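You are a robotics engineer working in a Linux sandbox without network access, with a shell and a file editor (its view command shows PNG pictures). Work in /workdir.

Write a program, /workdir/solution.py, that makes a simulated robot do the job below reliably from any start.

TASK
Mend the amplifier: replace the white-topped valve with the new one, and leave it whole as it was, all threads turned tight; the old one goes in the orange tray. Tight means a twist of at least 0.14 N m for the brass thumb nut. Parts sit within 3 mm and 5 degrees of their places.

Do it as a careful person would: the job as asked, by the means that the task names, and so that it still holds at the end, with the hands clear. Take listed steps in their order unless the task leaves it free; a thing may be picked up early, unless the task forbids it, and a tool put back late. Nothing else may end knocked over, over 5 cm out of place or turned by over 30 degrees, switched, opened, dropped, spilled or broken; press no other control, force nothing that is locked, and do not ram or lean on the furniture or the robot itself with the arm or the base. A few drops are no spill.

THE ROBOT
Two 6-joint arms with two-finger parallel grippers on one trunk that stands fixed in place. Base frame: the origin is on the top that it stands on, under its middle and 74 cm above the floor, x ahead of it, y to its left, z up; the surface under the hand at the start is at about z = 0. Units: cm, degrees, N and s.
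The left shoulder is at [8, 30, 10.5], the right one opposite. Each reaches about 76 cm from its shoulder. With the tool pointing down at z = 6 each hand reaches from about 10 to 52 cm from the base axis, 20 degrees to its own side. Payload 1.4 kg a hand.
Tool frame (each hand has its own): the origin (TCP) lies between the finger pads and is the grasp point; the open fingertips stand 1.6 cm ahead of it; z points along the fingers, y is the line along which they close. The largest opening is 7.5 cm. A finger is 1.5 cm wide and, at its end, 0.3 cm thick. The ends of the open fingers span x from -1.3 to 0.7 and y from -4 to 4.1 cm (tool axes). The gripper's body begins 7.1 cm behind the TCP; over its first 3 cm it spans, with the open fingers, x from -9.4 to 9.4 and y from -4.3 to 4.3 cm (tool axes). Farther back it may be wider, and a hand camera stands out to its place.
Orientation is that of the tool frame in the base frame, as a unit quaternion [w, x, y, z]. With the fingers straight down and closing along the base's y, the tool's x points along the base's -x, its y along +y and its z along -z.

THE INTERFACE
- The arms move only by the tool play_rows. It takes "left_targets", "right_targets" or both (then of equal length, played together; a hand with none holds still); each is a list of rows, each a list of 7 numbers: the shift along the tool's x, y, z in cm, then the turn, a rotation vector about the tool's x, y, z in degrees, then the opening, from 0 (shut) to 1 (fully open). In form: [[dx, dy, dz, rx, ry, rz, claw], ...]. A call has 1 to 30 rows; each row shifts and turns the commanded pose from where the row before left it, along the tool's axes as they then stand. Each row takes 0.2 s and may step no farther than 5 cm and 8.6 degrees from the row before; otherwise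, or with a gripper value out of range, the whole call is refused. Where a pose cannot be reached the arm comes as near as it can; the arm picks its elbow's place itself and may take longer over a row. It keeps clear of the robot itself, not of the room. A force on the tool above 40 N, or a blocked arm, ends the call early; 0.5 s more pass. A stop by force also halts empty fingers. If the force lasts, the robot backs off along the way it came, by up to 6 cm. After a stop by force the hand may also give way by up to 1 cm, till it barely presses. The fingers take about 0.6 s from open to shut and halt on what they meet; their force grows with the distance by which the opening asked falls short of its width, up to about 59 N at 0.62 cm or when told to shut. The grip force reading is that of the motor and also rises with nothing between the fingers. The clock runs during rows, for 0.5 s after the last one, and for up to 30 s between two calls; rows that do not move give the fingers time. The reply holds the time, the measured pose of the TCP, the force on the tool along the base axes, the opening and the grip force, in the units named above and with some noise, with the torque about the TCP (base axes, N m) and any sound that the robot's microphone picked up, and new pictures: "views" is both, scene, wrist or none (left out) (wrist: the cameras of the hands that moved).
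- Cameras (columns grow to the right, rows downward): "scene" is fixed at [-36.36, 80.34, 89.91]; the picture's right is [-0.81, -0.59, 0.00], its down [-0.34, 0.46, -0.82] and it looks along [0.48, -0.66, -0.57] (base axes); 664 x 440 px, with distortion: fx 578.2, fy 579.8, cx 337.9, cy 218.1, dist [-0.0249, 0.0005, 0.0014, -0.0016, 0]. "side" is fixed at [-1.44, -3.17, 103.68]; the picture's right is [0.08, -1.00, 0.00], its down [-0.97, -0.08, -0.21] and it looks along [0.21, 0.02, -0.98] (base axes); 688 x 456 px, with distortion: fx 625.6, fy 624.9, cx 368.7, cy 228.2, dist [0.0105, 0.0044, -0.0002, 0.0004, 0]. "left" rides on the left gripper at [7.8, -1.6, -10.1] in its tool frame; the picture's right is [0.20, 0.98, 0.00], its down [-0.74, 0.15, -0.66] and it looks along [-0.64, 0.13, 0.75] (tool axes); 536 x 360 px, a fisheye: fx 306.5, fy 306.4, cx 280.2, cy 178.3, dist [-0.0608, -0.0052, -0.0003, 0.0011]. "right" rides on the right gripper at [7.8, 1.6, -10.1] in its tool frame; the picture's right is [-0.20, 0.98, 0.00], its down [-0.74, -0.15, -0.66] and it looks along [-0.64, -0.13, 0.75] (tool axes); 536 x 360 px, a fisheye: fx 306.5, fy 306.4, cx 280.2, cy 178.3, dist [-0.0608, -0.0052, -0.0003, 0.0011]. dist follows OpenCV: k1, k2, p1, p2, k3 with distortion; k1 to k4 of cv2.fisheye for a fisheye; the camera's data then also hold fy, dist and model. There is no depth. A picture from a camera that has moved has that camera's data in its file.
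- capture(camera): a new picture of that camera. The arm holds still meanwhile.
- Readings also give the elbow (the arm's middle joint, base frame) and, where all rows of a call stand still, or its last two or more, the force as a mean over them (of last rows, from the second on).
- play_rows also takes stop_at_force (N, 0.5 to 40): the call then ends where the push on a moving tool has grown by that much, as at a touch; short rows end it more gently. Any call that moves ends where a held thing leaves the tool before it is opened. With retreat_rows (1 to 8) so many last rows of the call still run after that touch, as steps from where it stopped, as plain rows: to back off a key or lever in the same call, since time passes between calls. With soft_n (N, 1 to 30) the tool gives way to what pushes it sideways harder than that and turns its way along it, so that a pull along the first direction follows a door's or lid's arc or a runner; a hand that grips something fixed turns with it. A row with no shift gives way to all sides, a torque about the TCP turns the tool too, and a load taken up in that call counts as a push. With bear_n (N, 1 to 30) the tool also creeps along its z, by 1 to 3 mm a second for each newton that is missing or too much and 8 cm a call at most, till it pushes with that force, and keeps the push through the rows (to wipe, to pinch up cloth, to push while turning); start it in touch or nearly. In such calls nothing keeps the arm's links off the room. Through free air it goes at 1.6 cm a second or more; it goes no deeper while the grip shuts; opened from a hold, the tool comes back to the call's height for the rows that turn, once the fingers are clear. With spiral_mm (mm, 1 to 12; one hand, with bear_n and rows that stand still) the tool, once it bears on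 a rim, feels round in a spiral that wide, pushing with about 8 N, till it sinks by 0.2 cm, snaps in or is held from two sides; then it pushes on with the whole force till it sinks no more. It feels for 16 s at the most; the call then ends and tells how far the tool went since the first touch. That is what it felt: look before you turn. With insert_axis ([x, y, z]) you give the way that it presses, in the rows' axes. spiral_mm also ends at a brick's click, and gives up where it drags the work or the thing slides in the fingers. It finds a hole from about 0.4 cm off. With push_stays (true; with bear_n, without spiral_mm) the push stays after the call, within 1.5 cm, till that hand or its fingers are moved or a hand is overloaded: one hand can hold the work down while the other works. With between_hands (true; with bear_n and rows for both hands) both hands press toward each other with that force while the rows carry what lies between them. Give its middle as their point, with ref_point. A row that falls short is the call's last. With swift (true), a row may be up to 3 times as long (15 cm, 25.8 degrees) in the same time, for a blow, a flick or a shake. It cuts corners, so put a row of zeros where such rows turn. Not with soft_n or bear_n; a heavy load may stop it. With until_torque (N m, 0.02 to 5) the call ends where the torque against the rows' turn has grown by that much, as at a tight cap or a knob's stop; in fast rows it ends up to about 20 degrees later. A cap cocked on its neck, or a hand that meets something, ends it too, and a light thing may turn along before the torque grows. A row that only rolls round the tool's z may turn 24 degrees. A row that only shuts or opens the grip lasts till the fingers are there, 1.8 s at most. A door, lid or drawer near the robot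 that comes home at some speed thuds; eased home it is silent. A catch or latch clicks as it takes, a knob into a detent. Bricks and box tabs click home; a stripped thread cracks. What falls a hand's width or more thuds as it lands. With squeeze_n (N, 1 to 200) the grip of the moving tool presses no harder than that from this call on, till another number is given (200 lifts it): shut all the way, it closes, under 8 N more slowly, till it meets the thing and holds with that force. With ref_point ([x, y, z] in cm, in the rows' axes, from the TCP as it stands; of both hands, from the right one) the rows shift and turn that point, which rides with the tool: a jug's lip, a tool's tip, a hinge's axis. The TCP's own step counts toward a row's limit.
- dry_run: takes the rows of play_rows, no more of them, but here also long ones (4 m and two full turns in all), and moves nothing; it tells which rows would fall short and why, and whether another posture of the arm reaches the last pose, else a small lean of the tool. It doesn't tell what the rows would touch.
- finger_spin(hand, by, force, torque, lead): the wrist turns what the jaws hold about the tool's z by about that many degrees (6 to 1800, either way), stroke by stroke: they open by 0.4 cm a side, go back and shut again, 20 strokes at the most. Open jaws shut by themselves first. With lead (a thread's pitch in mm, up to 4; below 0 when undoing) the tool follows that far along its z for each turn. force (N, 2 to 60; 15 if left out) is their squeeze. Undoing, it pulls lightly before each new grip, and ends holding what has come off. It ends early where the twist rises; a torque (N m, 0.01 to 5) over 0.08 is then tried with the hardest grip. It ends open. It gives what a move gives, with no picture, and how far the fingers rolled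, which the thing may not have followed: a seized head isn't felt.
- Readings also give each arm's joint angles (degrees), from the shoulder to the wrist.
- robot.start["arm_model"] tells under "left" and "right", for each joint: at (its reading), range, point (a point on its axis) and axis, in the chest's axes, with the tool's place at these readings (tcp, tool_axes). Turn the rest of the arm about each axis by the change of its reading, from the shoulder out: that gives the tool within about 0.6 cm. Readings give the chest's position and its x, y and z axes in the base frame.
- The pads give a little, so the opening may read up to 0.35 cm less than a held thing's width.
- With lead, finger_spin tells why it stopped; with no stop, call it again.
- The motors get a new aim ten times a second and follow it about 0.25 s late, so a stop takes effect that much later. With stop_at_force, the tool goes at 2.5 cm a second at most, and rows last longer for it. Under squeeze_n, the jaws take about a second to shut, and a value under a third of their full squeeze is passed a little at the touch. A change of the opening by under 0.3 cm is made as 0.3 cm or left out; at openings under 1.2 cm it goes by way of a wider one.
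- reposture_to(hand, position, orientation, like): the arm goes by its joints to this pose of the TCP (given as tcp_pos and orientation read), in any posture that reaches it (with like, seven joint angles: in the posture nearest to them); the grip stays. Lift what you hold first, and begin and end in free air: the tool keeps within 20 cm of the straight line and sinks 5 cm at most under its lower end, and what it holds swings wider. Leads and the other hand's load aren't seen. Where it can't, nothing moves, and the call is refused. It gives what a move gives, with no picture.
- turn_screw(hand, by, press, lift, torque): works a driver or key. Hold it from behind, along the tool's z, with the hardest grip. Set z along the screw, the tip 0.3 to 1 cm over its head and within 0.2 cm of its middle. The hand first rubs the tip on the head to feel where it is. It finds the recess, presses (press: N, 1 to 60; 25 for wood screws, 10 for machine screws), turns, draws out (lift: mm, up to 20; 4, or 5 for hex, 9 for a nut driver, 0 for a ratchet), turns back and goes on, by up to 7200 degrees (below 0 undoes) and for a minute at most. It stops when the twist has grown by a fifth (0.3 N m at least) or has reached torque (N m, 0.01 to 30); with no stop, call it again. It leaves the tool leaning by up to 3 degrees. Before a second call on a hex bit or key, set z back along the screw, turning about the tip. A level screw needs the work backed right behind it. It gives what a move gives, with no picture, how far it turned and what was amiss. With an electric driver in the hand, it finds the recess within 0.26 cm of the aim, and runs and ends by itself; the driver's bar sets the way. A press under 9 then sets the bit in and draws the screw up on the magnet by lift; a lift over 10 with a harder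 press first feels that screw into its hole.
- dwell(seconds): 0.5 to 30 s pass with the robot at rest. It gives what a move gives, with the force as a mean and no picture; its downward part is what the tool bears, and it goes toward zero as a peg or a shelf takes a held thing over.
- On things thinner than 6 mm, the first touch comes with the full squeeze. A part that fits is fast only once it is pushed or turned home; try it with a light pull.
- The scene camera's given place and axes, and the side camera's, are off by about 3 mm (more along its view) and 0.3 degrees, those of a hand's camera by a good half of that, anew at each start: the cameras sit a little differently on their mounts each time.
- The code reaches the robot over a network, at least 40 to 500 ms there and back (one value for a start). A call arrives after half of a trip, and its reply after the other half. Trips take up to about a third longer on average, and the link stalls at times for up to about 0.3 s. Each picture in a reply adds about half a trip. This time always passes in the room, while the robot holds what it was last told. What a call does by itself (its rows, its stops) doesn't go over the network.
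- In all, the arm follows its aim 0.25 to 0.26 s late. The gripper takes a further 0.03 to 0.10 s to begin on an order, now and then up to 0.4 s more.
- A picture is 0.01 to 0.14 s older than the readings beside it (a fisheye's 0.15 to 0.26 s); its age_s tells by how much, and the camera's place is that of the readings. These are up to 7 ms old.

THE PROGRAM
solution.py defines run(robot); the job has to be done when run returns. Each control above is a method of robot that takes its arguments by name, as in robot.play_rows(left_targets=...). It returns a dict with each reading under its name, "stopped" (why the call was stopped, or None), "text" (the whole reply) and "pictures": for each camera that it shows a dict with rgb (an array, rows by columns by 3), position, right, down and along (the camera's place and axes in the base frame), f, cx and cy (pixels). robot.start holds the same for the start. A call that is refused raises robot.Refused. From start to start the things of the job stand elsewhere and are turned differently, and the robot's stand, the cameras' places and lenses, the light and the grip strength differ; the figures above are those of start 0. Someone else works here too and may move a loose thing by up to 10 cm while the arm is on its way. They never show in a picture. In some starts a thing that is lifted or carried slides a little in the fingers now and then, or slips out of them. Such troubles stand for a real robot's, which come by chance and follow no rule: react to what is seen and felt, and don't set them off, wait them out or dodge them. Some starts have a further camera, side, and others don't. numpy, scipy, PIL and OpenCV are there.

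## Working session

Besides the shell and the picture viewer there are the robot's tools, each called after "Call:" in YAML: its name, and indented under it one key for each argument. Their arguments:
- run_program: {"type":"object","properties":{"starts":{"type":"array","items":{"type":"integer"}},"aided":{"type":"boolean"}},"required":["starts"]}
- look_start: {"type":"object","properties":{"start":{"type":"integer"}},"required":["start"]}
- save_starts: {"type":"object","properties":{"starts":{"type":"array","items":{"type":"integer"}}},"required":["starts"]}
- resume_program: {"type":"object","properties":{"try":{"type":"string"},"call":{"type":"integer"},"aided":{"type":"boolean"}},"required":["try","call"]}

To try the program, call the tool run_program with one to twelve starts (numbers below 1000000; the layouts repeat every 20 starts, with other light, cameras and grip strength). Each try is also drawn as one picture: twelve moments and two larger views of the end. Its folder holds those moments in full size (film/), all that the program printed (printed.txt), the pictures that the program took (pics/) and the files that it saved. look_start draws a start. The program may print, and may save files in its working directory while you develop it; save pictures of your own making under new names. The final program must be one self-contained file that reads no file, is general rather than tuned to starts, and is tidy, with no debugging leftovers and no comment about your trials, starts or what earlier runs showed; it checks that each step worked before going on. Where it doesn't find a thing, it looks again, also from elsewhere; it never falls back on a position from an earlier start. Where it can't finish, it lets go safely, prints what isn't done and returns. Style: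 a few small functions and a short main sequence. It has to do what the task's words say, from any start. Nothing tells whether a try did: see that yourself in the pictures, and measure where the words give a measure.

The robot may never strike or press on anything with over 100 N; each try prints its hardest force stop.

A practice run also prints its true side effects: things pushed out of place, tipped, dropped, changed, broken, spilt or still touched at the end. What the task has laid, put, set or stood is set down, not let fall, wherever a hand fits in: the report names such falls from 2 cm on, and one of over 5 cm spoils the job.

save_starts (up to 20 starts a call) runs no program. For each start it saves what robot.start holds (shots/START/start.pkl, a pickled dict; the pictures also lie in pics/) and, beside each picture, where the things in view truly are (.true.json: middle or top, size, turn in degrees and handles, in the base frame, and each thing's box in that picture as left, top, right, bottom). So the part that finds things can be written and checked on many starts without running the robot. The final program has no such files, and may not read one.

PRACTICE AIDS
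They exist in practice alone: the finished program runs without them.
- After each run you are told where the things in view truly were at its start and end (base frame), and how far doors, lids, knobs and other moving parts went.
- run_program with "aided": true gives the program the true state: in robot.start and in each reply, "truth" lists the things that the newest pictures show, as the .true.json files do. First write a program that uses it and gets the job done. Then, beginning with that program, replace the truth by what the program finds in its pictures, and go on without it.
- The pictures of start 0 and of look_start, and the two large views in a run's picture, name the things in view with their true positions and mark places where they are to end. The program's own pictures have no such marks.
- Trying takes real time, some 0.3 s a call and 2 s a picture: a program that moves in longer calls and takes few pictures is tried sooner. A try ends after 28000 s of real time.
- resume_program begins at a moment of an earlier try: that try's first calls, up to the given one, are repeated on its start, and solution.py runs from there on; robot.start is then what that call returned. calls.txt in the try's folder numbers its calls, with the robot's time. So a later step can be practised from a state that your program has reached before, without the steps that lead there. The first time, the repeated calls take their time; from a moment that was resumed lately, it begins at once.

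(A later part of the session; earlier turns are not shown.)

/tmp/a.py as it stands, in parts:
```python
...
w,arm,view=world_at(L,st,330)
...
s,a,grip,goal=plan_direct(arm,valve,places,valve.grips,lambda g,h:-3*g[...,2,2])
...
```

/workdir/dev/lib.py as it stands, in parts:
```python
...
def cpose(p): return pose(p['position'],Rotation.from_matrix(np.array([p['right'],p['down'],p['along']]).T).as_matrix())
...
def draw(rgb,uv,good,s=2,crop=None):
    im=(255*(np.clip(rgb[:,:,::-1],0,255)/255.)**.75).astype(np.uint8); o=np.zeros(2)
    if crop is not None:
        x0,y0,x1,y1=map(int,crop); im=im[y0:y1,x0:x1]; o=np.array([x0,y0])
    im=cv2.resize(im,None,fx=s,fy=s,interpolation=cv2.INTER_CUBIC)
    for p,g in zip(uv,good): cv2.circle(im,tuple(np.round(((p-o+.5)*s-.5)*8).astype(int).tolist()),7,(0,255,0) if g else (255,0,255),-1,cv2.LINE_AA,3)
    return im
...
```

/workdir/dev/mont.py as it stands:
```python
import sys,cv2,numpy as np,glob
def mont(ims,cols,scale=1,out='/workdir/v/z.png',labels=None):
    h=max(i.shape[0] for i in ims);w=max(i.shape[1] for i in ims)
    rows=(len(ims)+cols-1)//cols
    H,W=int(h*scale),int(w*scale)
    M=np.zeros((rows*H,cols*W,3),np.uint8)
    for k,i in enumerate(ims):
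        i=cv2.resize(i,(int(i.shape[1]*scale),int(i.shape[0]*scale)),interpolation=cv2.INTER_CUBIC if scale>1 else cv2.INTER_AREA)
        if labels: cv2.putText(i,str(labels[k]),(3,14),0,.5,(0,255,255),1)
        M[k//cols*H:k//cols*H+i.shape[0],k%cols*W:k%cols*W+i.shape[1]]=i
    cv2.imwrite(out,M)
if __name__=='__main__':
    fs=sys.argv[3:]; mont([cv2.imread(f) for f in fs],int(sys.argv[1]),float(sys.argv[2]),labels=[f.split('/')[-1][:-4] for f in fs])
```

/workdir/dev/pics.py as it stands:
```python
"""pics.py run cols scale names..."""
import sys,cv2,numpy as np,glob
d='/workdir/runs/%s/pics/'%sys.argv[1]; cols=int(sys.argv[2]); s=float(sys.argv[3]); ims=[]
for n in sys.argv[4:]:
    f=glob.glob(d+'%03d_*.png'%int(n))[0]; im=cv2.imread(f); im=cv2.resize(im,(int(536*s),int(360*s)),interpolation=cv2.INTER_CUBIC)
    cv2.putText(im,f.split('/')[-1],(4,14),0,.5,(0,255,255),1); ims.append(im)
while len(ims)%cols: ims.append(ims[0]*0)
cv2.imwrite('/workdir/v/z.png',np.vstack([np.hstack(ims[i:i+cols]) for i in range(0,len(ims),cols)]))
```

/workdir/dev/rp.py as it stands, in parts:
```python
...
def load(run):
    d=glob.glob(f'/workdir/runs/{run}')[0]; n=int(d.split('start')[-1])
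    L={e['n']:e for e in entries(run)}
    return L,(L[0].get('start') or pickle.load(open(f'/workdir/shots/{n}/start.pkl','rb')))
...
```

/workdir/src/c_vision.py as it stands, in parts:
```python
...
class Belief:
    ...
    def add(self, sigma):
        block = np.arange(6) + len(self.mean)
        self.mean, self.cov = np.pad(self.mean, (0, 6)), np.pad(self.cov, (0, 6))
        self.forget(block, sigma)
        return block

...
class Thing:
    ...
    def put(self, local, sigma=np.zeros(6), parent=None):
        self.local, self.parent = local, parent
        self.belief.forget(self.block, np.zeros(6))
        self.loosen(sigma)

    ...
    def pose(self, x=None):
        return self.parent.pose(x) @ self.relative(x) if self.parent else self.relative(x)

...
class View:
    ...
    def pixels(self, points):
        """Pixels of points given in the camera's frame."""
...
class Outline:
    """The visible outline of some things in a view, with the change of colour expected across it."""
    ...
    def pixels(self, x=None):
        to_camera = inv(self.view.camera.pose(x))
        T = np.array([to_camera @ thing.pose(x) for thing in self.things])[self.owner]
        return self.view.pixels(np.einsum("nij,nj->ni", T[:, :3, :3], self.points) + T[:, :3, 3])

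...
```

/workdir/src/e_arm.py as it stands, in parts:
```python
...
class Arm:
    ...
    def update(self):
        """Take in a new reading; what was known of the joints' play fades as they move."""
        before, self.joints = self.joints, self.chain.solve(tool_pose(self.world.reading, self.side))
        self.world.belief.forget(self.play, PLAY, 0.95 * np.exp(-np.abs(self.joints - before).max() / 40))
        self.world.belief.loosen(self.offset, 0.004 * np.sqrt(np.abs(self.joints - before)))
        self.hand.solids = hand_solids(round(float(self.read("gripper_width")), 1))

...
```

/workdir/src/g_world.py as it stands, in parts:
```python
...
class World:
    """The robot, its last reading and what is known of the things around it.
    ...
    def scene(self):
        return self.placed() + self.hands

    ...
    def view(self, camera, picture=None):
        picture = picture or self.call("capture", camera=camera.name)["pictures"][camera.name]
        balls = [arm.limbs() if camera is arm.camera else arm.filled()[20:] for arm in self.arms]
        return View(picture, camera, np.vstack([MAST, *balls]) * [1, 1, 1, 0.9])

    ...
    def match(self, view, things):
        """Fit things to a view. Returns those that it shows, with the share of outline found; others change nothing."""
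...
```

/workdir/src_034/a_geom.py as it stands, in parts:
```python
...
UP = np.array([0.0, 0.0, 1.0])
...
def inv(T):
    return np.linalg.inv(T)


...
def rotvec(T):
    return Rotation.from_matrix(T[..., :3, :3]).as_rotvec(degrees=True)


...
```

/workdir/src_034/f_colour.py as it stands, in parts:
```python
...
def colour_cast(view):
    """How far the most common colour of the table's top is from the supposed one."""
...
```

```bash
cd /workdir; ls dev; cat dev/lib.py | head -80
```

```text
a1.py
a2.py
a3.py
a4.py
a5.py
a6.py
a7.py
a8.py
ampe.py
ampt.py
ba.py
base0.py
body1.py
body2.py
build.py
calls.py
cl1.py
cl2.py
cl3.py
e1.py
e10.py
e11.py
e12.py
e13.py
e14.py
e15.py
e16.py
e17.py
e18.py
e2.py
e3.py
e4.py
e5.py
e6.py
e7.py
e8.py
e9.py
ed.py
exact.py
exact2.py
exact3.py
exact4.py
exact5.py
exact6.py
fake.py
fakeall.sh
fault_body.py
fing.py
gd1.py
gd2.py
geo.py
ha.py
ha2.py
ha3.py
hm.py
hooks.py
inhand.py
lg.sh
lib.py
lint.py
mf1.py
mk27.sh
mkfault.py
mont.py
moved.py
mv1.py
mv2.py
mv3.py
mv4.py
mv5.py
nu1.py
nu2.py
nu3.py
nu4.py
nz.py
pics.py
plan.py
plot.py
probe.py
rec.py
roll.py
rp.py
rt1.py
rt2.py
shiny.py
show.py
sl2.py
slid.py
t1.py
t2.py
t3.py
t4.py
t5.py
t6.py
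tw.py
ty1.py
vfit.py
vis0.py
vp1.py
x0.py
x1.py
x1full.py
x2.py
x_fail.py
x_fault.py
x_jam.py
x_look.py
x_probe.py
import glob,pickle,sys,time
sys.path.insert(0,'/workdir/dev')
for f in sorted(glob.glob('/workdir/src/[a-y]*.py')): exec(compile(open(f).read(),f,'exec'))
from mont import mont
np.set_printoptions(precision=2, suppress=True, linewidth=200)
class Pic(dict):
    def __getitem__(s,k):
        v=dict.__getitem__(s,k)
        return cv2.imread(v)[:,:,::-1] if k=='rgb' and isinstance(v,str) else v
def entries(run):
    d=glob.glob(f'/workdir/runs/{run}')[0]; f=open(d+'/log.pkl','rb'); L=[]
    try:
        while 1: L.append(pickle.load(f))
    except (EOFError,pickle.UnpicklingError): pass
    if isinstance(L[0],list): return L[0]
    pics=iter(sorted((p for p in glob.glob(d+'/pics/*.png') if '/000_' not in p),key=lambda p:int(p.split('/')[-1].split('_')[0])))
    for e in L[1:]:
        for c,p in (e['reply'].get('pictures') or {}).items():
            e['reply']['pictures'][c]=Pic(p,rgb=next(pics,None))
    return L
def rpose(r,h):
    w,x,y,z=r[h+'_orientation']; return pose(r[h+'_tcp_pos'],Rotation.from_quat([x,y,z,w]).as_matrix())
def cpose(p): return pose(p['position'],Rotation.from_matrix(np.array([p['right'],p['down'],p['along']]).T).as_matrix())
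def amp_truth(tr):
    g=[t for t in tr if t['name']=='valve amplifier'][0]; yaw=g['yaw']
    n=[np.array(t['centre']) for t in tr if t['name']=='brass thumb nut' and abs(t['centre'][2]-15.5)<.15]
    if len(n)==2:
        d=n[0]-n[1]; y=np.degrees(np.arctan2(d[1],d[0])); yaw=yaw+np.clip((y-yaw+90)%180-90,-.5,.5)
    return pose([*g['centre'][:2],0],[0,0,yaw])@pose((0,-3.2,0))
def draw(rgb,uv,good,s=2,crop=None):
    im=(255*(np.clip(rgb[:,:,::-1],0,255)/255.)**.75).astype(np.uint8); o=np.zeros(2)
    if crop is not None:
        x0,y0,x1,y1=map(int,crop); im=im[y0:y1,x0:x1]; o=np.array([x0,y0])
    im=cv2.resize(im,None,fx=s,fy=s,interpolation=cv2.INTER_CUBIC)
    for p,g in zip(uv,good): cv2.circle(im,tuple(np.round(((p-o+.5)*s-.5)*8).astype(int).tolist()),7,(0,255,0) if g else (255,0,255),-1,cv2.LINE_AA,3)
    return im
def overlay(view,s=2,crop=None):
    o,miss,trust=view.last
    return draw(view.rgb,o.pixels(),(abs(miss)<1)&(trust>.2),s,crop)
```

```bash
cd /workdir; cat dev/rp.py; cat dev/fake.py | head -80; ls shots | head -40; cat runs/035_start148/pics/000_left.json
```

```text
"""helpers to replay logged looks offline"""
from lib import *
import os
def run(robot): pass
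_cwd=os.getcwd(); os.makedirs('/tmp/rp',exist_ok=True); os.chdir('/tmp/rp')
exec(open('/workdir/dev/hooks.py').read()); os.chdir(_cwd)
def load(run):
    d=glob.glob(f'/workdir/runs/{run}')[0]; n=int(d.split('start')[-1])
    L={e['n']:e for e in entries(run)}
    return L,(L[0].get('start') or pickle.load(open(f'/workdir/shots/{n}/start.pkl','rb')))
def world_at(L,start,n,k=-1):
    class R: pass
    m=n
    while 'fits' not in L[m]: m-=1
    R.start=start; w=World(R); e=L[n]; _restore(w,L[m]['fits'][k]['state']); w.chart([])
    for i in range(m+1,n+1):
        w.reading.update(L[i]['reply'])
        for a in w.arms: a.update()
    if not e['reply'].get('pictures'): return w,None,None
    name,p=list(e['reply']['pictures'].items())[0]
    cam=[c for c in w.cameras+[a.camera for a in w.arms] if c.name==name][0]
    return w,cam.parent,w.view(cam,p)
restore=_restore
def before(L,st,n):
    """the world just before the fits of look n, with a robot that replays that look"""
    m=n-1
    while 'fits' not in L[m]: m-=1
    class R: start=st
    w=World(R); _restore(w,L[m]['fits'][-1]['state']); w.chart([])
    for i in range(m+1,n):
        w.reading.update(L[i]['reply'])
        for a in w.arms: a.update()
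    R.capture=lambda camera: L[n]['reply']; R.Refused=KeyError
    def note(w,view,things,sh,ln):
        w.lastview=view; print('   ',' '.join('%s %.2f/%d'%(t.name.split()[-1][:5],*x) for t,*x in zip(things,sh,ln) if x[1]))
    World.note=note; World.trace=lambda *a:None
    return w,[a for a in w.arms if a.side==L[n]['args']['camera']][0]
"""fake.py start: runs solution.py on a kinematic stand-in (no vision, no physics)"""
import sys,os,json,glob,pickle,time
D='/tmp/fake/'+sys.argv[1]; os.makedirs(D,exist_ok=True); os.chdir(D)
exec(compile(open('/workdir/solution.py').read(),'/workdir/solution.py','exec'))
def all_truth(n):
    out={}
    for m in (n,(n+20)%40):
        for f in glob.glob(f'/workdir/shots/{m}/pics/*.true.json'):
            j=json.load(open(f))
            for t in (j if isinstance(j,list) else j.get('things',[])):
                if 'centre' in t: out[t['name'],tuple(t['centre'])]=t
    return list(out.values())
class Fake:
    class Refused(Exception): pass
    def __init__(s,n):
        s.start=pickle.load(open(f'/workdir/shots/{n}/start.pkl','rb')); s.start['truth']=all_truth(n); s.t=0
        s.cmd={h:tool_pose(s.start,h) for h in ('left','right')}; s.ch={h:Chain(s.start,h) for h in s.cmd}; s.q={h:s.ch[h].solve(s.cmd[h]) for h in s.cmd}; s.w={h:7.5 for h in s.cmd}; s.thick={h:0 for h in s.cmd}
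    def resume(s):
        import base64,zlib
        st=pickle.loads(zlib.decompress(base64.b64decode(CKPT)))['state']; s.start.update(st['reading'])
        for h,a in zip(s.cmd,st['arms']): s.cmd[h]=a['command']; s.q[h]=s.ch[h].solve(tool_pose(s.start,h)); s.w[h]=s.start[h+'_gripper_width']
    def reply(s):
        r=dict(time=round(s.t,1),stopped=None,text='',pictures={})
        for h in s.cmd:
            T=s.ch[h].tool(s.q[h]); r[h+'_tcp_pos']=T[:3,3].tolist(); r[h+'_orientation']=np.roll(Rotation.from_matrix(T[:3,:3]).as_quat(),1).tolist(); r[h+'_gripper_width']=s.w[h]
        return r
    def play_rows(s,**k):
        for h in s.cmd:
            rows=k.get(h+'_targets',[]); assert len(rows)<=30
            for r in rows:
                f=3 if k.get('swift') else 1; assert norm(np.array(r[:3]))<=5*f and norm(np.array(r[3:6]))<=8.6*f and 0<=r[6]<=1,r
                s.cmd[h]=s.cmd[h]@pose(r[:3],r[3:6]); c=s.ch[h].solve(s.cmd[h]); s.q[h]=np.clip(s.q[h],c-FRICTION,c+FRICTION); s.w[h]=r[6]*7.5 or s.thick[h]; s.t+=.2
        s.t+=.7; return s.reply()
    def dwell(s,seconds): return s.reply()
    def reposture_to(s,**k): return s.reply()
    def capture(s,camera): return dict(stopped=None,text='',pictures={camera:s.start['pictures'][camera]})
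def _match(w,view,things):
    for t in things: w.belief.forget(t.block,np.zeros(6))
    return {t:.9 for t in things}
World.match=_match
NAMES={'amplifier':'valve amplifier','tray':'orange tray','valve holder':'valve holder','new valve':'valve'}
def candidates(views,thing):
    g=[t for t in TRUTH if t['name']==NAMES[thing.name] and (t['name']!='valve' or t['centre'][2]<3)]
    if not g: h=[t for t in TRUTH if t['name']=='valve holder'][0]['centre']; g=[dict(centre=(h[0],h[1]+44),yaw=20)]
    g=g[0]; return [pose([*g['centre'][:2],0],UP*(g['yaw']+90*(thing.name=='new valve')))]
def recognise(w,views,thing,poses,askew=0): list(views); thing.put(poses[0]); w.chart([]); return True
def carve(heights,view):
    g=GRID[::2,::2]; H=np.zeros_like(heights); h=[t for t in TRUTH if t['name']=='valve holder'][0]['centre']
    H[(g[...,1]<h[1]-21)|(g[...,0]>h[0]+25)]=28
    for t in TRUTH:
        if 'leaflet' in t['name'] or 'micro' in t['name'] or 'foam' in t['name']:
            d=g-t['centre']
            if 'leaflet' in t['name']: H=np.maximum(H,((abs(d[...,1])<20)*np.clip((d[...,0]+7)*3.3,0,28)).astype(int))
            else: H[norm(d[...,:2])<3]=8
    d=g-h-[20,23,0]; H=np.maximum(H,((abs(d[...,1])<20)*np.clip((d[...,0]+8)*3.3,0,28)).astype(int))
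    for y in (-30,30): H[(abs(g[...,0]-6)<5)&(abs(g[...,1]-y)<10)]=4
    H[norm(g)<6]=12
    return H
def pick_out_old_valve(w): w.old=w.valves[1]
def check_places(w,s): pass
def locate(w,t):
    T=t.pose(); k=0 if t.keyed or T[2,2]>.7 else 1 if T[2,2]<-.7 else 2
    if t is not w.guard: t.put(pose(t.middle()*[1,1,0],UP*heading(T[:3,2]))@t.rests[k])
    if t.round and k<2: find_neck(w,t); t.put(pose(t.middle()*[1,1,0])@t.rests[k])
_clamp=clamp
def clamp(arm,thing,*a): arm.world.robot.thick[arm.side]=thing.width-.1; _clamp(arm,thing,*a)
_stroke=stroke
def stroke(arm,nut,grips,way,s): _stroke(arm,nut,grips,way,s); nut.local=nut.local.copy(); nut.local[2,3]=np.clip(nut.local[2,3]+way*.3,14.8,15.4)
Arm.press=lambda a,T,p,f:a.slide(T)
_tight=is_tight
def white_in_tray(w): look_at(w,w.tray.middle(),27); return True
def find_roll(w,v): v.put(v.relative()@turned(100)); return True
def is_tight(a,n,g): _tight(a,n,g); return True
if __name__=='__main__':
    np.random.seed(int(sys.argv[1])); t=time.time(); r=Fake(int(sys.argv[1])); TRUTH=r.start['truth']; 'CKPT' in globals() and r.resume(); run(r); print(''.join(open('log.txt').readlines()[-int(sys.argv[2]):]),'sim %.0f cpu %.0f calls %d'%(r.t,time.time()-t,NCALL[0]))
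0
1
10
11
12
13
14
15
16
17
18
19
2
20
21
22
23
24
25
26
27
28
29
3
30
31
32
33
34
35
36
37
38
39
4
5
6
7
8
9
{"position": [32.18, 27.88, 21.7], "right": [-0.2068, 0.9783, -0.0086], "down": [0.7394, 0.1621, 0.6536], "along": [0.6407, 0.1288, -0.7569], "f": 306.5, "cx": 280.2, "cy": 178.3, "fy": 306.4, "dist": [-0.0608, -0.0052, -0.0003, 0.0011], "model": "fisheye", "age_s": 0.179}
```

```bash
cd /workdir; python3 dev/pics.py 035_start148 3 0.8 386 388 389 401 403 405 408 424 426
```

```text
(no output)
```

Call:
save_starts:
  starts: [148]

```text
shots/148: start.pkl, pics/000_scene.true.json, pics/000_right.true.json, pics/000_left.true.json, pics/000_side.true.json
```

View /workdir/v/z.png

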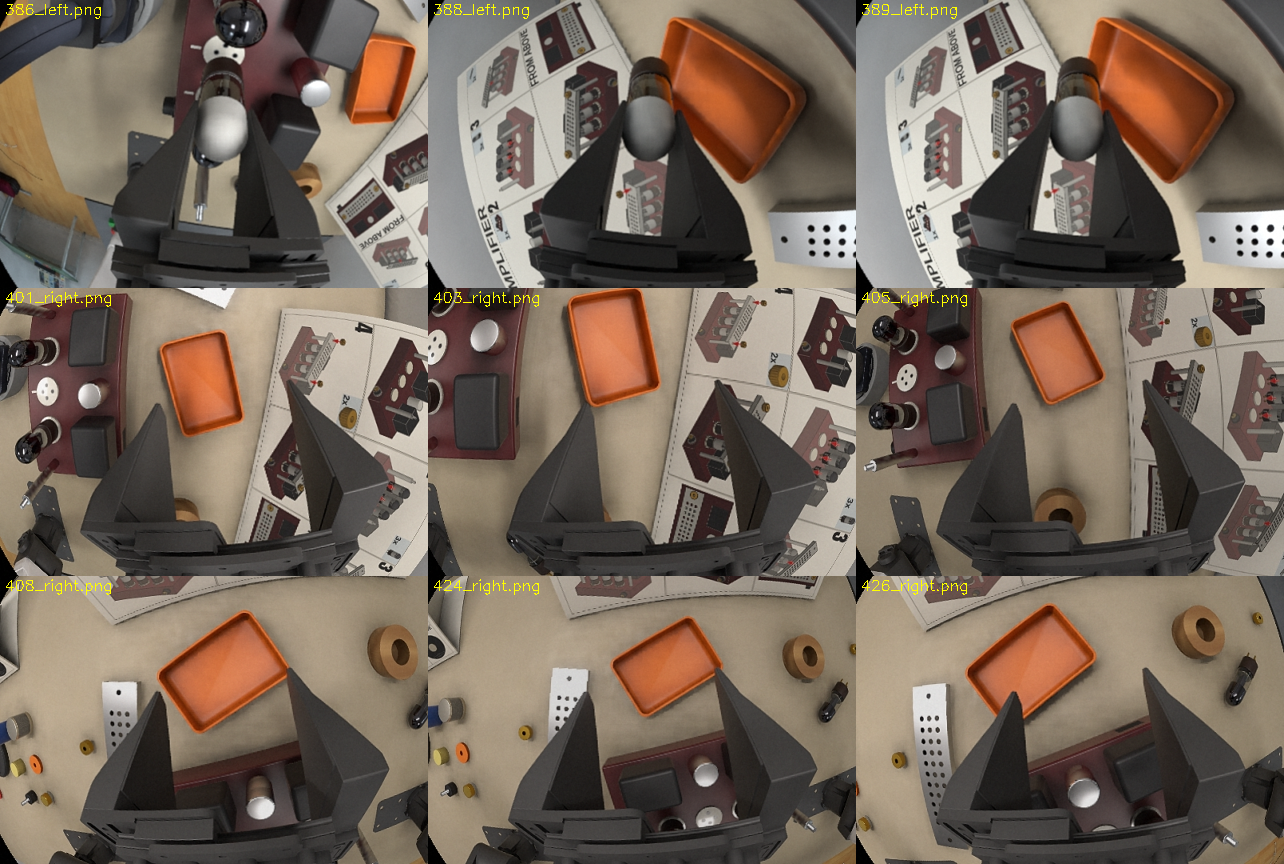

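```bash
cd /workdir; cat > dev/tr1.py <<'EOF'
from lib import *
import json
P=print
World.trace=lambda *a:None
def note(w,view,things,sh,ln):
    w.lastview=view; print('   ',' '.join('%s %.2f/%d'%(t.name.split()[-1][:5],*x) for t,*x in zip(things,sh,ln)))
World.note=note
st=pickle.load(open('/workdir/shots/148/start.pkl','rb'))
tr={}
for f in glob.glob('/workdir/shots/148/pics/*.true.json'):
    j=json.load(open(f))
    for t in (j if isinstance(j,list) else j.get('things',[])):
        if 'centre' in t: tr[t['name'],tuple(t['centre'])]=t
tr=list(tr.values())
tray=[t for t in tr if 'tray' in t['name']][0]; print(tray)
ims=[]
for n in sys.argv[1:]:
    class R: start=st
    w=World(R); arm=w.arms['right' in n]
    for cam in [a.camera for a in w.arms]:
        cam.cast=colour_cast(w.view(cam,st['pictures'][cam.name]))
    p=json.load(open(f'/workdir/runs/035_start148/pics/{n}.json')); p['rgb']=cv2.imread(f'/workdir/runs/035_start148/pics/{n}.png')[:,:,::-1]
    T=cpose(p)@inv(arm.camera.local)
    w.reading[arm.side+'_tcp_pos']=T[:3,3]; w.reading[arm.side+'_orientation']=np.roll(Rotation.from_matrix(T[:3,:3]).as_quat(),1); w.reading[arm.side+'_gripper_width']=2.8 if 'left' in n else 7.5
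    arm.update(); print(n,arm.joints,T)
    w.tray.put(pose([*tray['centre'][:2],0],UP*tray['yaw']))
    v=w.view(arm.camera,p)
    o=Outline(v,[w.tray],w.scene()); ims.append(draw(p['rgb'],o.pixels(),np.zeros(len(o.owner),bool),1))
    print(w.match(v,[w.tray]))
    ims.append(draw(p['rgb'],*v.dots,1))
    print('camera moved',(inv(cpose(p))@arm.camera.pose())[:3,3],rotvec(inv(cpose(p))@arm.camera.pose()))
cv2.imwrite('/workdir/v/z2.png',np.vstack([np.hstack(ims[i:i+2]) for i in range(0,len(ims),2)]))
EOF
cd dev; python3 tr1.py 412_left 389_left 408_right
```

```text
Traceback (most recent call last):
  File "/workdir/dev/tr1.py", line 15, in <module>
    tray=[t for t in tr if 'tray' in t['name']][0]; print(tray)
         ~~~~~~~~~~~~~~~~~~~~~~~~~~~~~~~~~~~~~~^^^
IndexError: list index out of range
```

```bash
cd /workdir/dev; sed -i "s/^tray=\[t for.*/tray=dict(centre=(32.3,-.2),yaw=23)/" tr1.py; python3 tr1.py 412_left 389_left 408_right
```

```text
412_left [ 34.48  -7.66 142.62  -9.67  66.96  71.29] [[-0.9  -0.2   0.4  30.21]
 [-0.44  0.5  -0.75  0.87]
 [-0.05 -0.85 -0.53 10.27]
 [ 0.    0.    0.    1.  ]]
    tray 0.27/157
{}
camera moved [-0. -0. -0.] [-0.  0.  0.]
389_left [ 33.15  -7.34 141.75  -8.72  65.46  69.92] [[-0.9  -0.19  0.39 30.63]
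 [-0.43  0.5  -0.75  1.22]
 [-0.05 -0.85 -0.53 10.46]
 [ 0.    0.    0.    1.  ]]
    tray 0.42/164
{<lib.Thing object at 0x7fb6f1a73d40>: np.float64(0.42073170731707316)}
camera moved [0.67 0.43 0.22] [-0.46  1.26  0.27]
408_right [  65.21    5.9   100.23   60.22  114.5  -111.04] [[ 0.88 -0.1   0.47 30.93]
 [-0.12 -0.99  0.02 -1.43]
 [ 0.46 -0.08 -0.88 15.85]
 [ 0.    0.    0.    1.  ]]
    tray 0.92/110
{<lib.Thing object at 0x7fb6f114ce60>: np.float64(0.9181818181818182)}
camera moved [-0.52  0.35 -0.85] [ 0.78  3.62 -3.32]
```

View /workdir/v/z2.png

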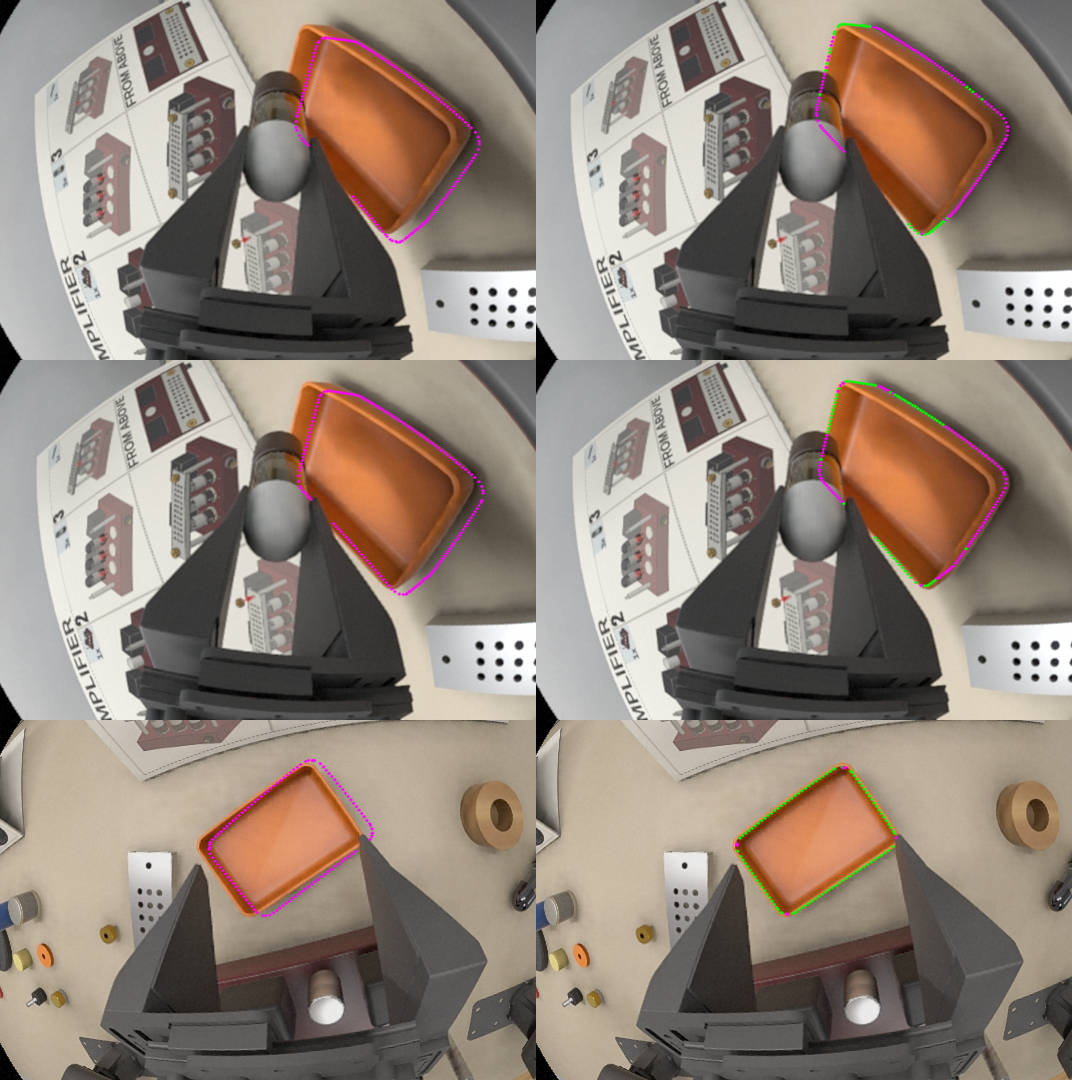

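```bash
cd /workdir; python3 - <<'EOF'
import cv2,numpy as np
a=cv2.imread('runs/035_start148/pics/412_left.png')[10:250,270:490]
b=cv2.imread('runs/035_start148/pics/408_right.png')[20:220,180:390]
a=cv2.resize(a,None,fx=3.3,fy=3.3,interpolation=cv2.INTER_CUBIC); b=cv2.resize(b,None,fx=3.3,fy=3.3,interpolation=cv2.INTER_CUBIC)
o=np.zeros((a.shape[0],a.shape[1]+b.shape[1],3),np.uint8); o[:,:a.shape[1]]=a; o[:b.shape[0],a.shape[1]:]=b
cv2.imwrite('v/z.png',o)
EOF
cat dev/ba.py; cat dev/geo.py | head -50; grep -h -i -A8 "orange tray" shots/0/pics/000_side.true.json | head -30; python3 - <<'EOF'
import json,glob
S=set()
for f in glob.glob('/workdir/shots/*/pics/*.true.json'):
    j=json.load(open(f))
    for t in (j if isinstance(j,list) else j.get('things',[])):
        if 'tray' in t['name']: S.add((tuple(t['size']),t['centre'][2]))
print(S)
EOF
```

```text
from lib import *
from scipy.spatial import cKDTree
def support(s,n): return (s.ends.reshape(-1,3)@n.T).max(0)
def bundle(items,models,g,names,reaches=(8,6,4,3,2,2,2)):
    """items: dict(view,things,scene,kinds,b); models(g)->dict kind->solids. Adjusts g and each item's belief mean."""
    for reach in reaches:
        M=models(g); Mp=[models({**g,k:g[k]+.01}) for k in names]
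        A=np.eye(len(names))*5; r=np.zeros(len(names)); back=[]; tot=[]
        for it in items:
            b=it['b']
            for t,k in it['kinds']: t.solids=M[k]
            kind={t:k for t,k in it['kinds']}
            v=it['view']; o=Outline(v,it['things'],it['scene'])
            free=np.unique(v.camera.blocks()+[i for t in it['things'] for i in t.blocks()])
            uv,J=o.jacobian(b.mean,free); H=np.einsum('ni,nik->nk',o.out,J); miss,trust=o.edges(uv,reach)
            r0=v.rays(uv); r1=v.rays(uv+o.out); n=unit(np.cross(r0,v.rays(uv+o.out[:,::-1]*[1,-1]))); sc=np.sum(n*r1,1); n*=np.sign(sc)[:,None]
            Hg=np.zeros((len(uv),len(names)))
            for k,t in enumerate(it['things']):
                C=inv(t.pose())@v.camera.pose()
                for si,s in enumerate(t.solids):
                    m=(o.solid==s)&(o.owner==k)
                    if not m.any(): continue
                    nn=n[m]@C[:3,:3].T; px=1/(abs(sc[m])*norm(o.points[m]-C[:3,3]))
                    for j in range(len(names)):
                        s2=Mp[j][kind[t]][si]
                        if s2.ends.shape==s.ends.shape and np.allclose(s2.ends,s.ends): continue
                        p2=s2.outline(C[:3,3],.03)[0]; near=cKDTree(unit(p2-C[:3,3])).query(unit(o.points[m]-C[:3,3]))[1]
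                        Hg[m,j]=np.clip(np.sum((p2[near]-o.points[m])*nn,1)*100,-2,2)*px
            w=trust/(1+(miss/(reach/3))**2)**2; Pi=inv(b.cov[np.ix_(free,free)])
            Hxx=(H.T*w)@H+Pi; Hxg=(H.T*w)@Hg; rx=(H.T*w)@miss-Pi@b.mean[free]
            A+=(Hg.T*w)@Hg-Hxg.T@np.linalg.solve(Hxx,Hxg); r+=(Hg.T*w)@miss-Hxg.T@np.linalg.solve(Hxx,rx); back.append((b,free,Hxx,Hxg,rx)); tot.append(np.mean((abs(miss)<.7)&(trust>.2)))
        d=np.linalg.solve(A,r)
        for k,x in zip(names,d): g[k]+=x
        for b,free,Hxx,Hxg,rx in back: b.mean[free]+=np.linalg.solve(Hxx,rx-Hxg@d)
    print('inl %.2f'%np.mean(tot),{k:round(float(g[k]),3) for k in names})
from lib import *
G0=dict(cx=11.5,cy0=-3.8,cy1=10.2,cz0=0.4,cz1=5.0,tx=5.8,tw=2.8,ty=6.8,td=2.2,tz=10.5,kr=1.25,ky=6.9,kz=10.5,pr=.5,sr=1.85,sz=5.4,my0=-3.1,my1=-2.2,mw=.1,gx=11,gy=2.6,hx=1.4,hy=1.2,hr=.3,nr=1.03,nz=16.3,nh=.3,br=1.5)
def models(g):
    g=type('G',(),g)
    amp=[Solid(box((-g.cx,g.cx),(g.cy0,g.cy1),(g.cz0,g.cz1),.1),'maroon'),Solid(rod(g.kr,5,g.kz,0,g.ky),'metal',seen=False),Solid(rod(g.kr,g.kz,g.kz+.01,0,g.ky),'metal'),Solid(box((7.6,9.8),(-5.6,-3.8),(1.6,3.8)),'black',seen=False)]
    for s in (-1,1):
        amp+=[Solid(box((s*g.tx-g.tw,s*g.tx+g.tw),(g.ty-g.td,g.ty+g.td),(g.cz1,g.tz),.2),'black'),Solid(rod(g.pr,5,14.6,s*9.7,0,12),'metal')]
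    for x in (-5,0,5):
        amp+=[Solid(rod(g.sr,g.cz1,g.sz,x),'white'),Solid(box((x-g.mw,x+g.mw),(g.my0,g.my1),(g.cz1,g.cz1+.02)),'white'),Solid(rod(g.br,g.sz,7.8,x),'brown'),Solid(rod(1.4,7.8,13.3,x),'brown',seen=False)]
    guard=[Solid(box((-g.gx,g.gx),(-g.gy,g.gy),(14.6,14.8)),'metal')]+[Solid(box((-g.gx,g.gx),(s*g.gy,s*(g.gy-.2)),(13.4,14.7)),'metal') for s in (-1,1)]
    guard+=[Solid(rod(g.hr,14.8,14.81,i*g.hx,j*g.hy,10),'hole') for i in range(-5,6) for j in (-1,0,1)]
    for s in (-1,1): guard+=[Solid(rod(g.nr,14.8,g.nz,s*9.7),'brass'),Solid(rod(g.nh,g.nz,g.nz+.01,s*9.7,0,10),'hole')]
    return amp,guard
class FArm:
    def __init__(s,start,h,b):
        s.chain=Chain(start,h); s.block=b.add(np.full(6,2.)); s.play=b.add(np.full(6,.5)); s.b=b
    def pose(s,x=None):
        x=s.b.mean if x is None else x
        return s.chain.tool(s.q+x[s.block]+x[s.play])
    def blocks(s): return [*s.block,*s.play]
def finger(sg,w):
    P=np.array([(.5,0,1.75),(.5,.3,1.75),(-.7,0,1.9),(-.7,.3,1.9),(1,0,-6.5),(1,2.7,-6.5),(-4.9,0,-3.5),(-4.9,1.5,-3.5),(-5,0,-7),(-5,2.7,-7),(1,2.9,-5.5)])
    return Solid((P+[0,w/2,0])*[1,sg,1],'black',seen=False)
def dataset(runs,g=G0,verbose=True):
    out=[]
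    for run in runs:
        L=pickle.load(open(f'/workdir/runs/{run}/log.pkl','rb')); st=pickle.load(open(f"/workdir/shots/{run.split('start')[1]}/start.pkl",'rb'))
        b=Belief(); A,Gd=models(g); amp=Thing('amp',A,b); guard=Thing('guard',Gd,b); guard.put(np.eye(4),[.03,.03,0,0,0,.1],amp)
        arms={h:FArm(st,h,b) for h in ('left','right')}; cams={}
        hand=Thing('hand',[finger(-1,7.5),finger(1,7.5),Solid(box((-9.4,1),(-6,6),(-9.3,-6.6)),'black',seen=False)],b)
        for h in arms: cams[h]=Thing(h,[],b); cams[h].put(inv(rpose(st,h))@cpose(st['pictures'][h]),np.full(6,.18),arms[h])
        for n,k,r,h,c in L:
            if h not in r['pictures'] or r[h+'_gripper_width']<7.3 or abs(r[h+'_tcp_pos'][1])>28: continue
            a=arms[h]; a.q=a.chain.solve(rpose(r,h)); b.forget(a.play,np.full(6,.7)); amp.put(amp_truth(r['truth']),[.04,.04,0,0,0,.2]); hand.put(np.eye(4),parent=a)
            v=View(r['pictures'][h],cams[h]); t=time.time(); ql=fit(v,[amp,guard],[amp,guard,hand],b)
            if verbose: print(h[0],np.array(ql).ravel(),'%.1fs'%(time.time()-t),b.mean[a.block]+b.mean[a.play],a.q.round())
            out.append(dict(run=run,h=h,pic=r['pictures'][h],C=inv(amp.pose())@cams[h].pose(),M=cams[h].local,A=amp.local,q=a.q,ql=ql,im=overlay(v,2,(100,0,460,300)),chain=a.chain))
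    return out
if __name__=='__main__':
    D=dataset(['003_start0','003_start13']); pickle.dump([{k:v for k,v in d.items() if k!='chain'} for d in D],open('/tmp/D.pkl','wb'))
    mont([D[i]['im'] for i in (2,5,13,14,21,27)],3,.9)
{"time_s": 0.0, "things": [{"name": "valve amplifier", "centre": [23.2, -0.9, 8.0], "size": [23.0, 14.0, 16.0], "yaw": -94.0, "tilt": 0, "foot_top_z": [0.0, 16.0], "box": [289, 152, 441, 263]}, {"name": "valve guard", "centre": [20.0, -0.7, 14.1], "size": [22.0, 5.2, 1.4], "yaw": -94.0, "tilt": 0, "foot_top_z": [13.4, 14.8], "box": [285, 183, 439, 242]}, {"name": "valve", "centre": [20.4, 4.3, 8.8], "size": [3.0, 3.0, 9.6], "yaw": -94.0, "tilt": 0, "foot_top_z": [4.0, 13.6], "box": [321, 203, 341, 229]}, {"name": "valve", "centre": [19.4, -23.1, 1.5], "size": [3.0, 3.0, 9.6], "yaw": -98.0, "tilt": 91, "foot_top_z": [-0.3, 3.3], "box": [483, 216, 510, 273]}, {"name": "valve", "centre": [19.6, -5.7, 8.8], "size": [3.0, 3.0, 9.6], "yaw": -94.0, "tilt": 0, "foot_top_z": [4.0, 13.6], "box": [386, 214, 402, 239]}, {"name": "brass thumb nut", "centre": [20.7, 9.0, 15.5], "size": [2.1, 2.1, 1.5], "yaw": -94.0, "tilt": 0, "foot_top_z": [14.8, 16.3], "box": [289, 191, 304, 208]}, {"name": "brass thumb nut", "centre": [19.2, -10.3, 15.5], "size": [2.1, 2.1, 1.5], "yaw": -94.0, "tilt": 0, "foot_top_z": [14.8, 16.3], "box": [421, 212, 435, 228]}, {"name": "white-topped valve", "centre": [20.0, -0.7, 8.8], "size": [3.0, 3.0, 9.6], "yaw": -94.0, "tilt": 0, "foot_top_z": [4.0, 13.6], "box": [352, 209, 372, 234]}, {"name": "orange tray", "top": [32.7, 20.0, 0.4], "size": [7.6, 11.6], "yaw": -90.0}, {"name": "microphone grille", "centre": [32.7, 37.0, 2.4], "size": [4.2, 4.2, 4.7], "yaw": -90.0, "tilt": 0, "foot_top_z": [0.0, 4.7], "box": [135, 124, 167, 156]},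 {"name": "valve holder", "centre": [31.7, -22.0, 1.7], "size": [6.8, 6.8, 3.4], "yaw": 90.0, "tilt": 0, "foot_top_z": [0.0, 3.4], "box": [471, 150, 515, 195]}, {"name": "orange tray", "centre": [32.7, 20.0, 1.4], "size": [8.5, 12.5, 2.8], "yaw": -90.0, "tilt": 0, "foot_top_z": [0.0, 2.8], "box": [219, 111, 278, 187]}, {"name": "blue microphone sleeve", "centre": [32.7, 45.0, 3.3], "size": [4.2, 4.2, 6.6], "yaw": -90.0, "tilt": 0, "foot_top_z": [0.0, 6.6], "box": [80, 121, 86, 130]}, {"name": "orange rubber damper", "centre": [24.7, 38.0, 0.4], "size": [3.8, 3.8, 0.8], "yaw": -90.0, "tilt": 0, "foot_top_z": [0.0, 0.8], "box": [139, 176, 153, 198]}, {"name": "yellow foam liner", "centre": [24.7, 45.0, 1.5], "size": [3.2, 3.2, 2.9], "yaw": -90.0, "tilt": 0, "foot_top_z": [0.0, 2.9]}, {"name": "microphone capsule", "centre": [17.7, 38.0, 1.1], "size": [2.5, 2.5, 2.2], "yaw": -90.0, "tilt": 0, "foot_top_z": [0.0, 2.2]}]}Traceback (most recent call last):
  File "<stdin>", line 6, in <module>
KeyError: 'centre'
```

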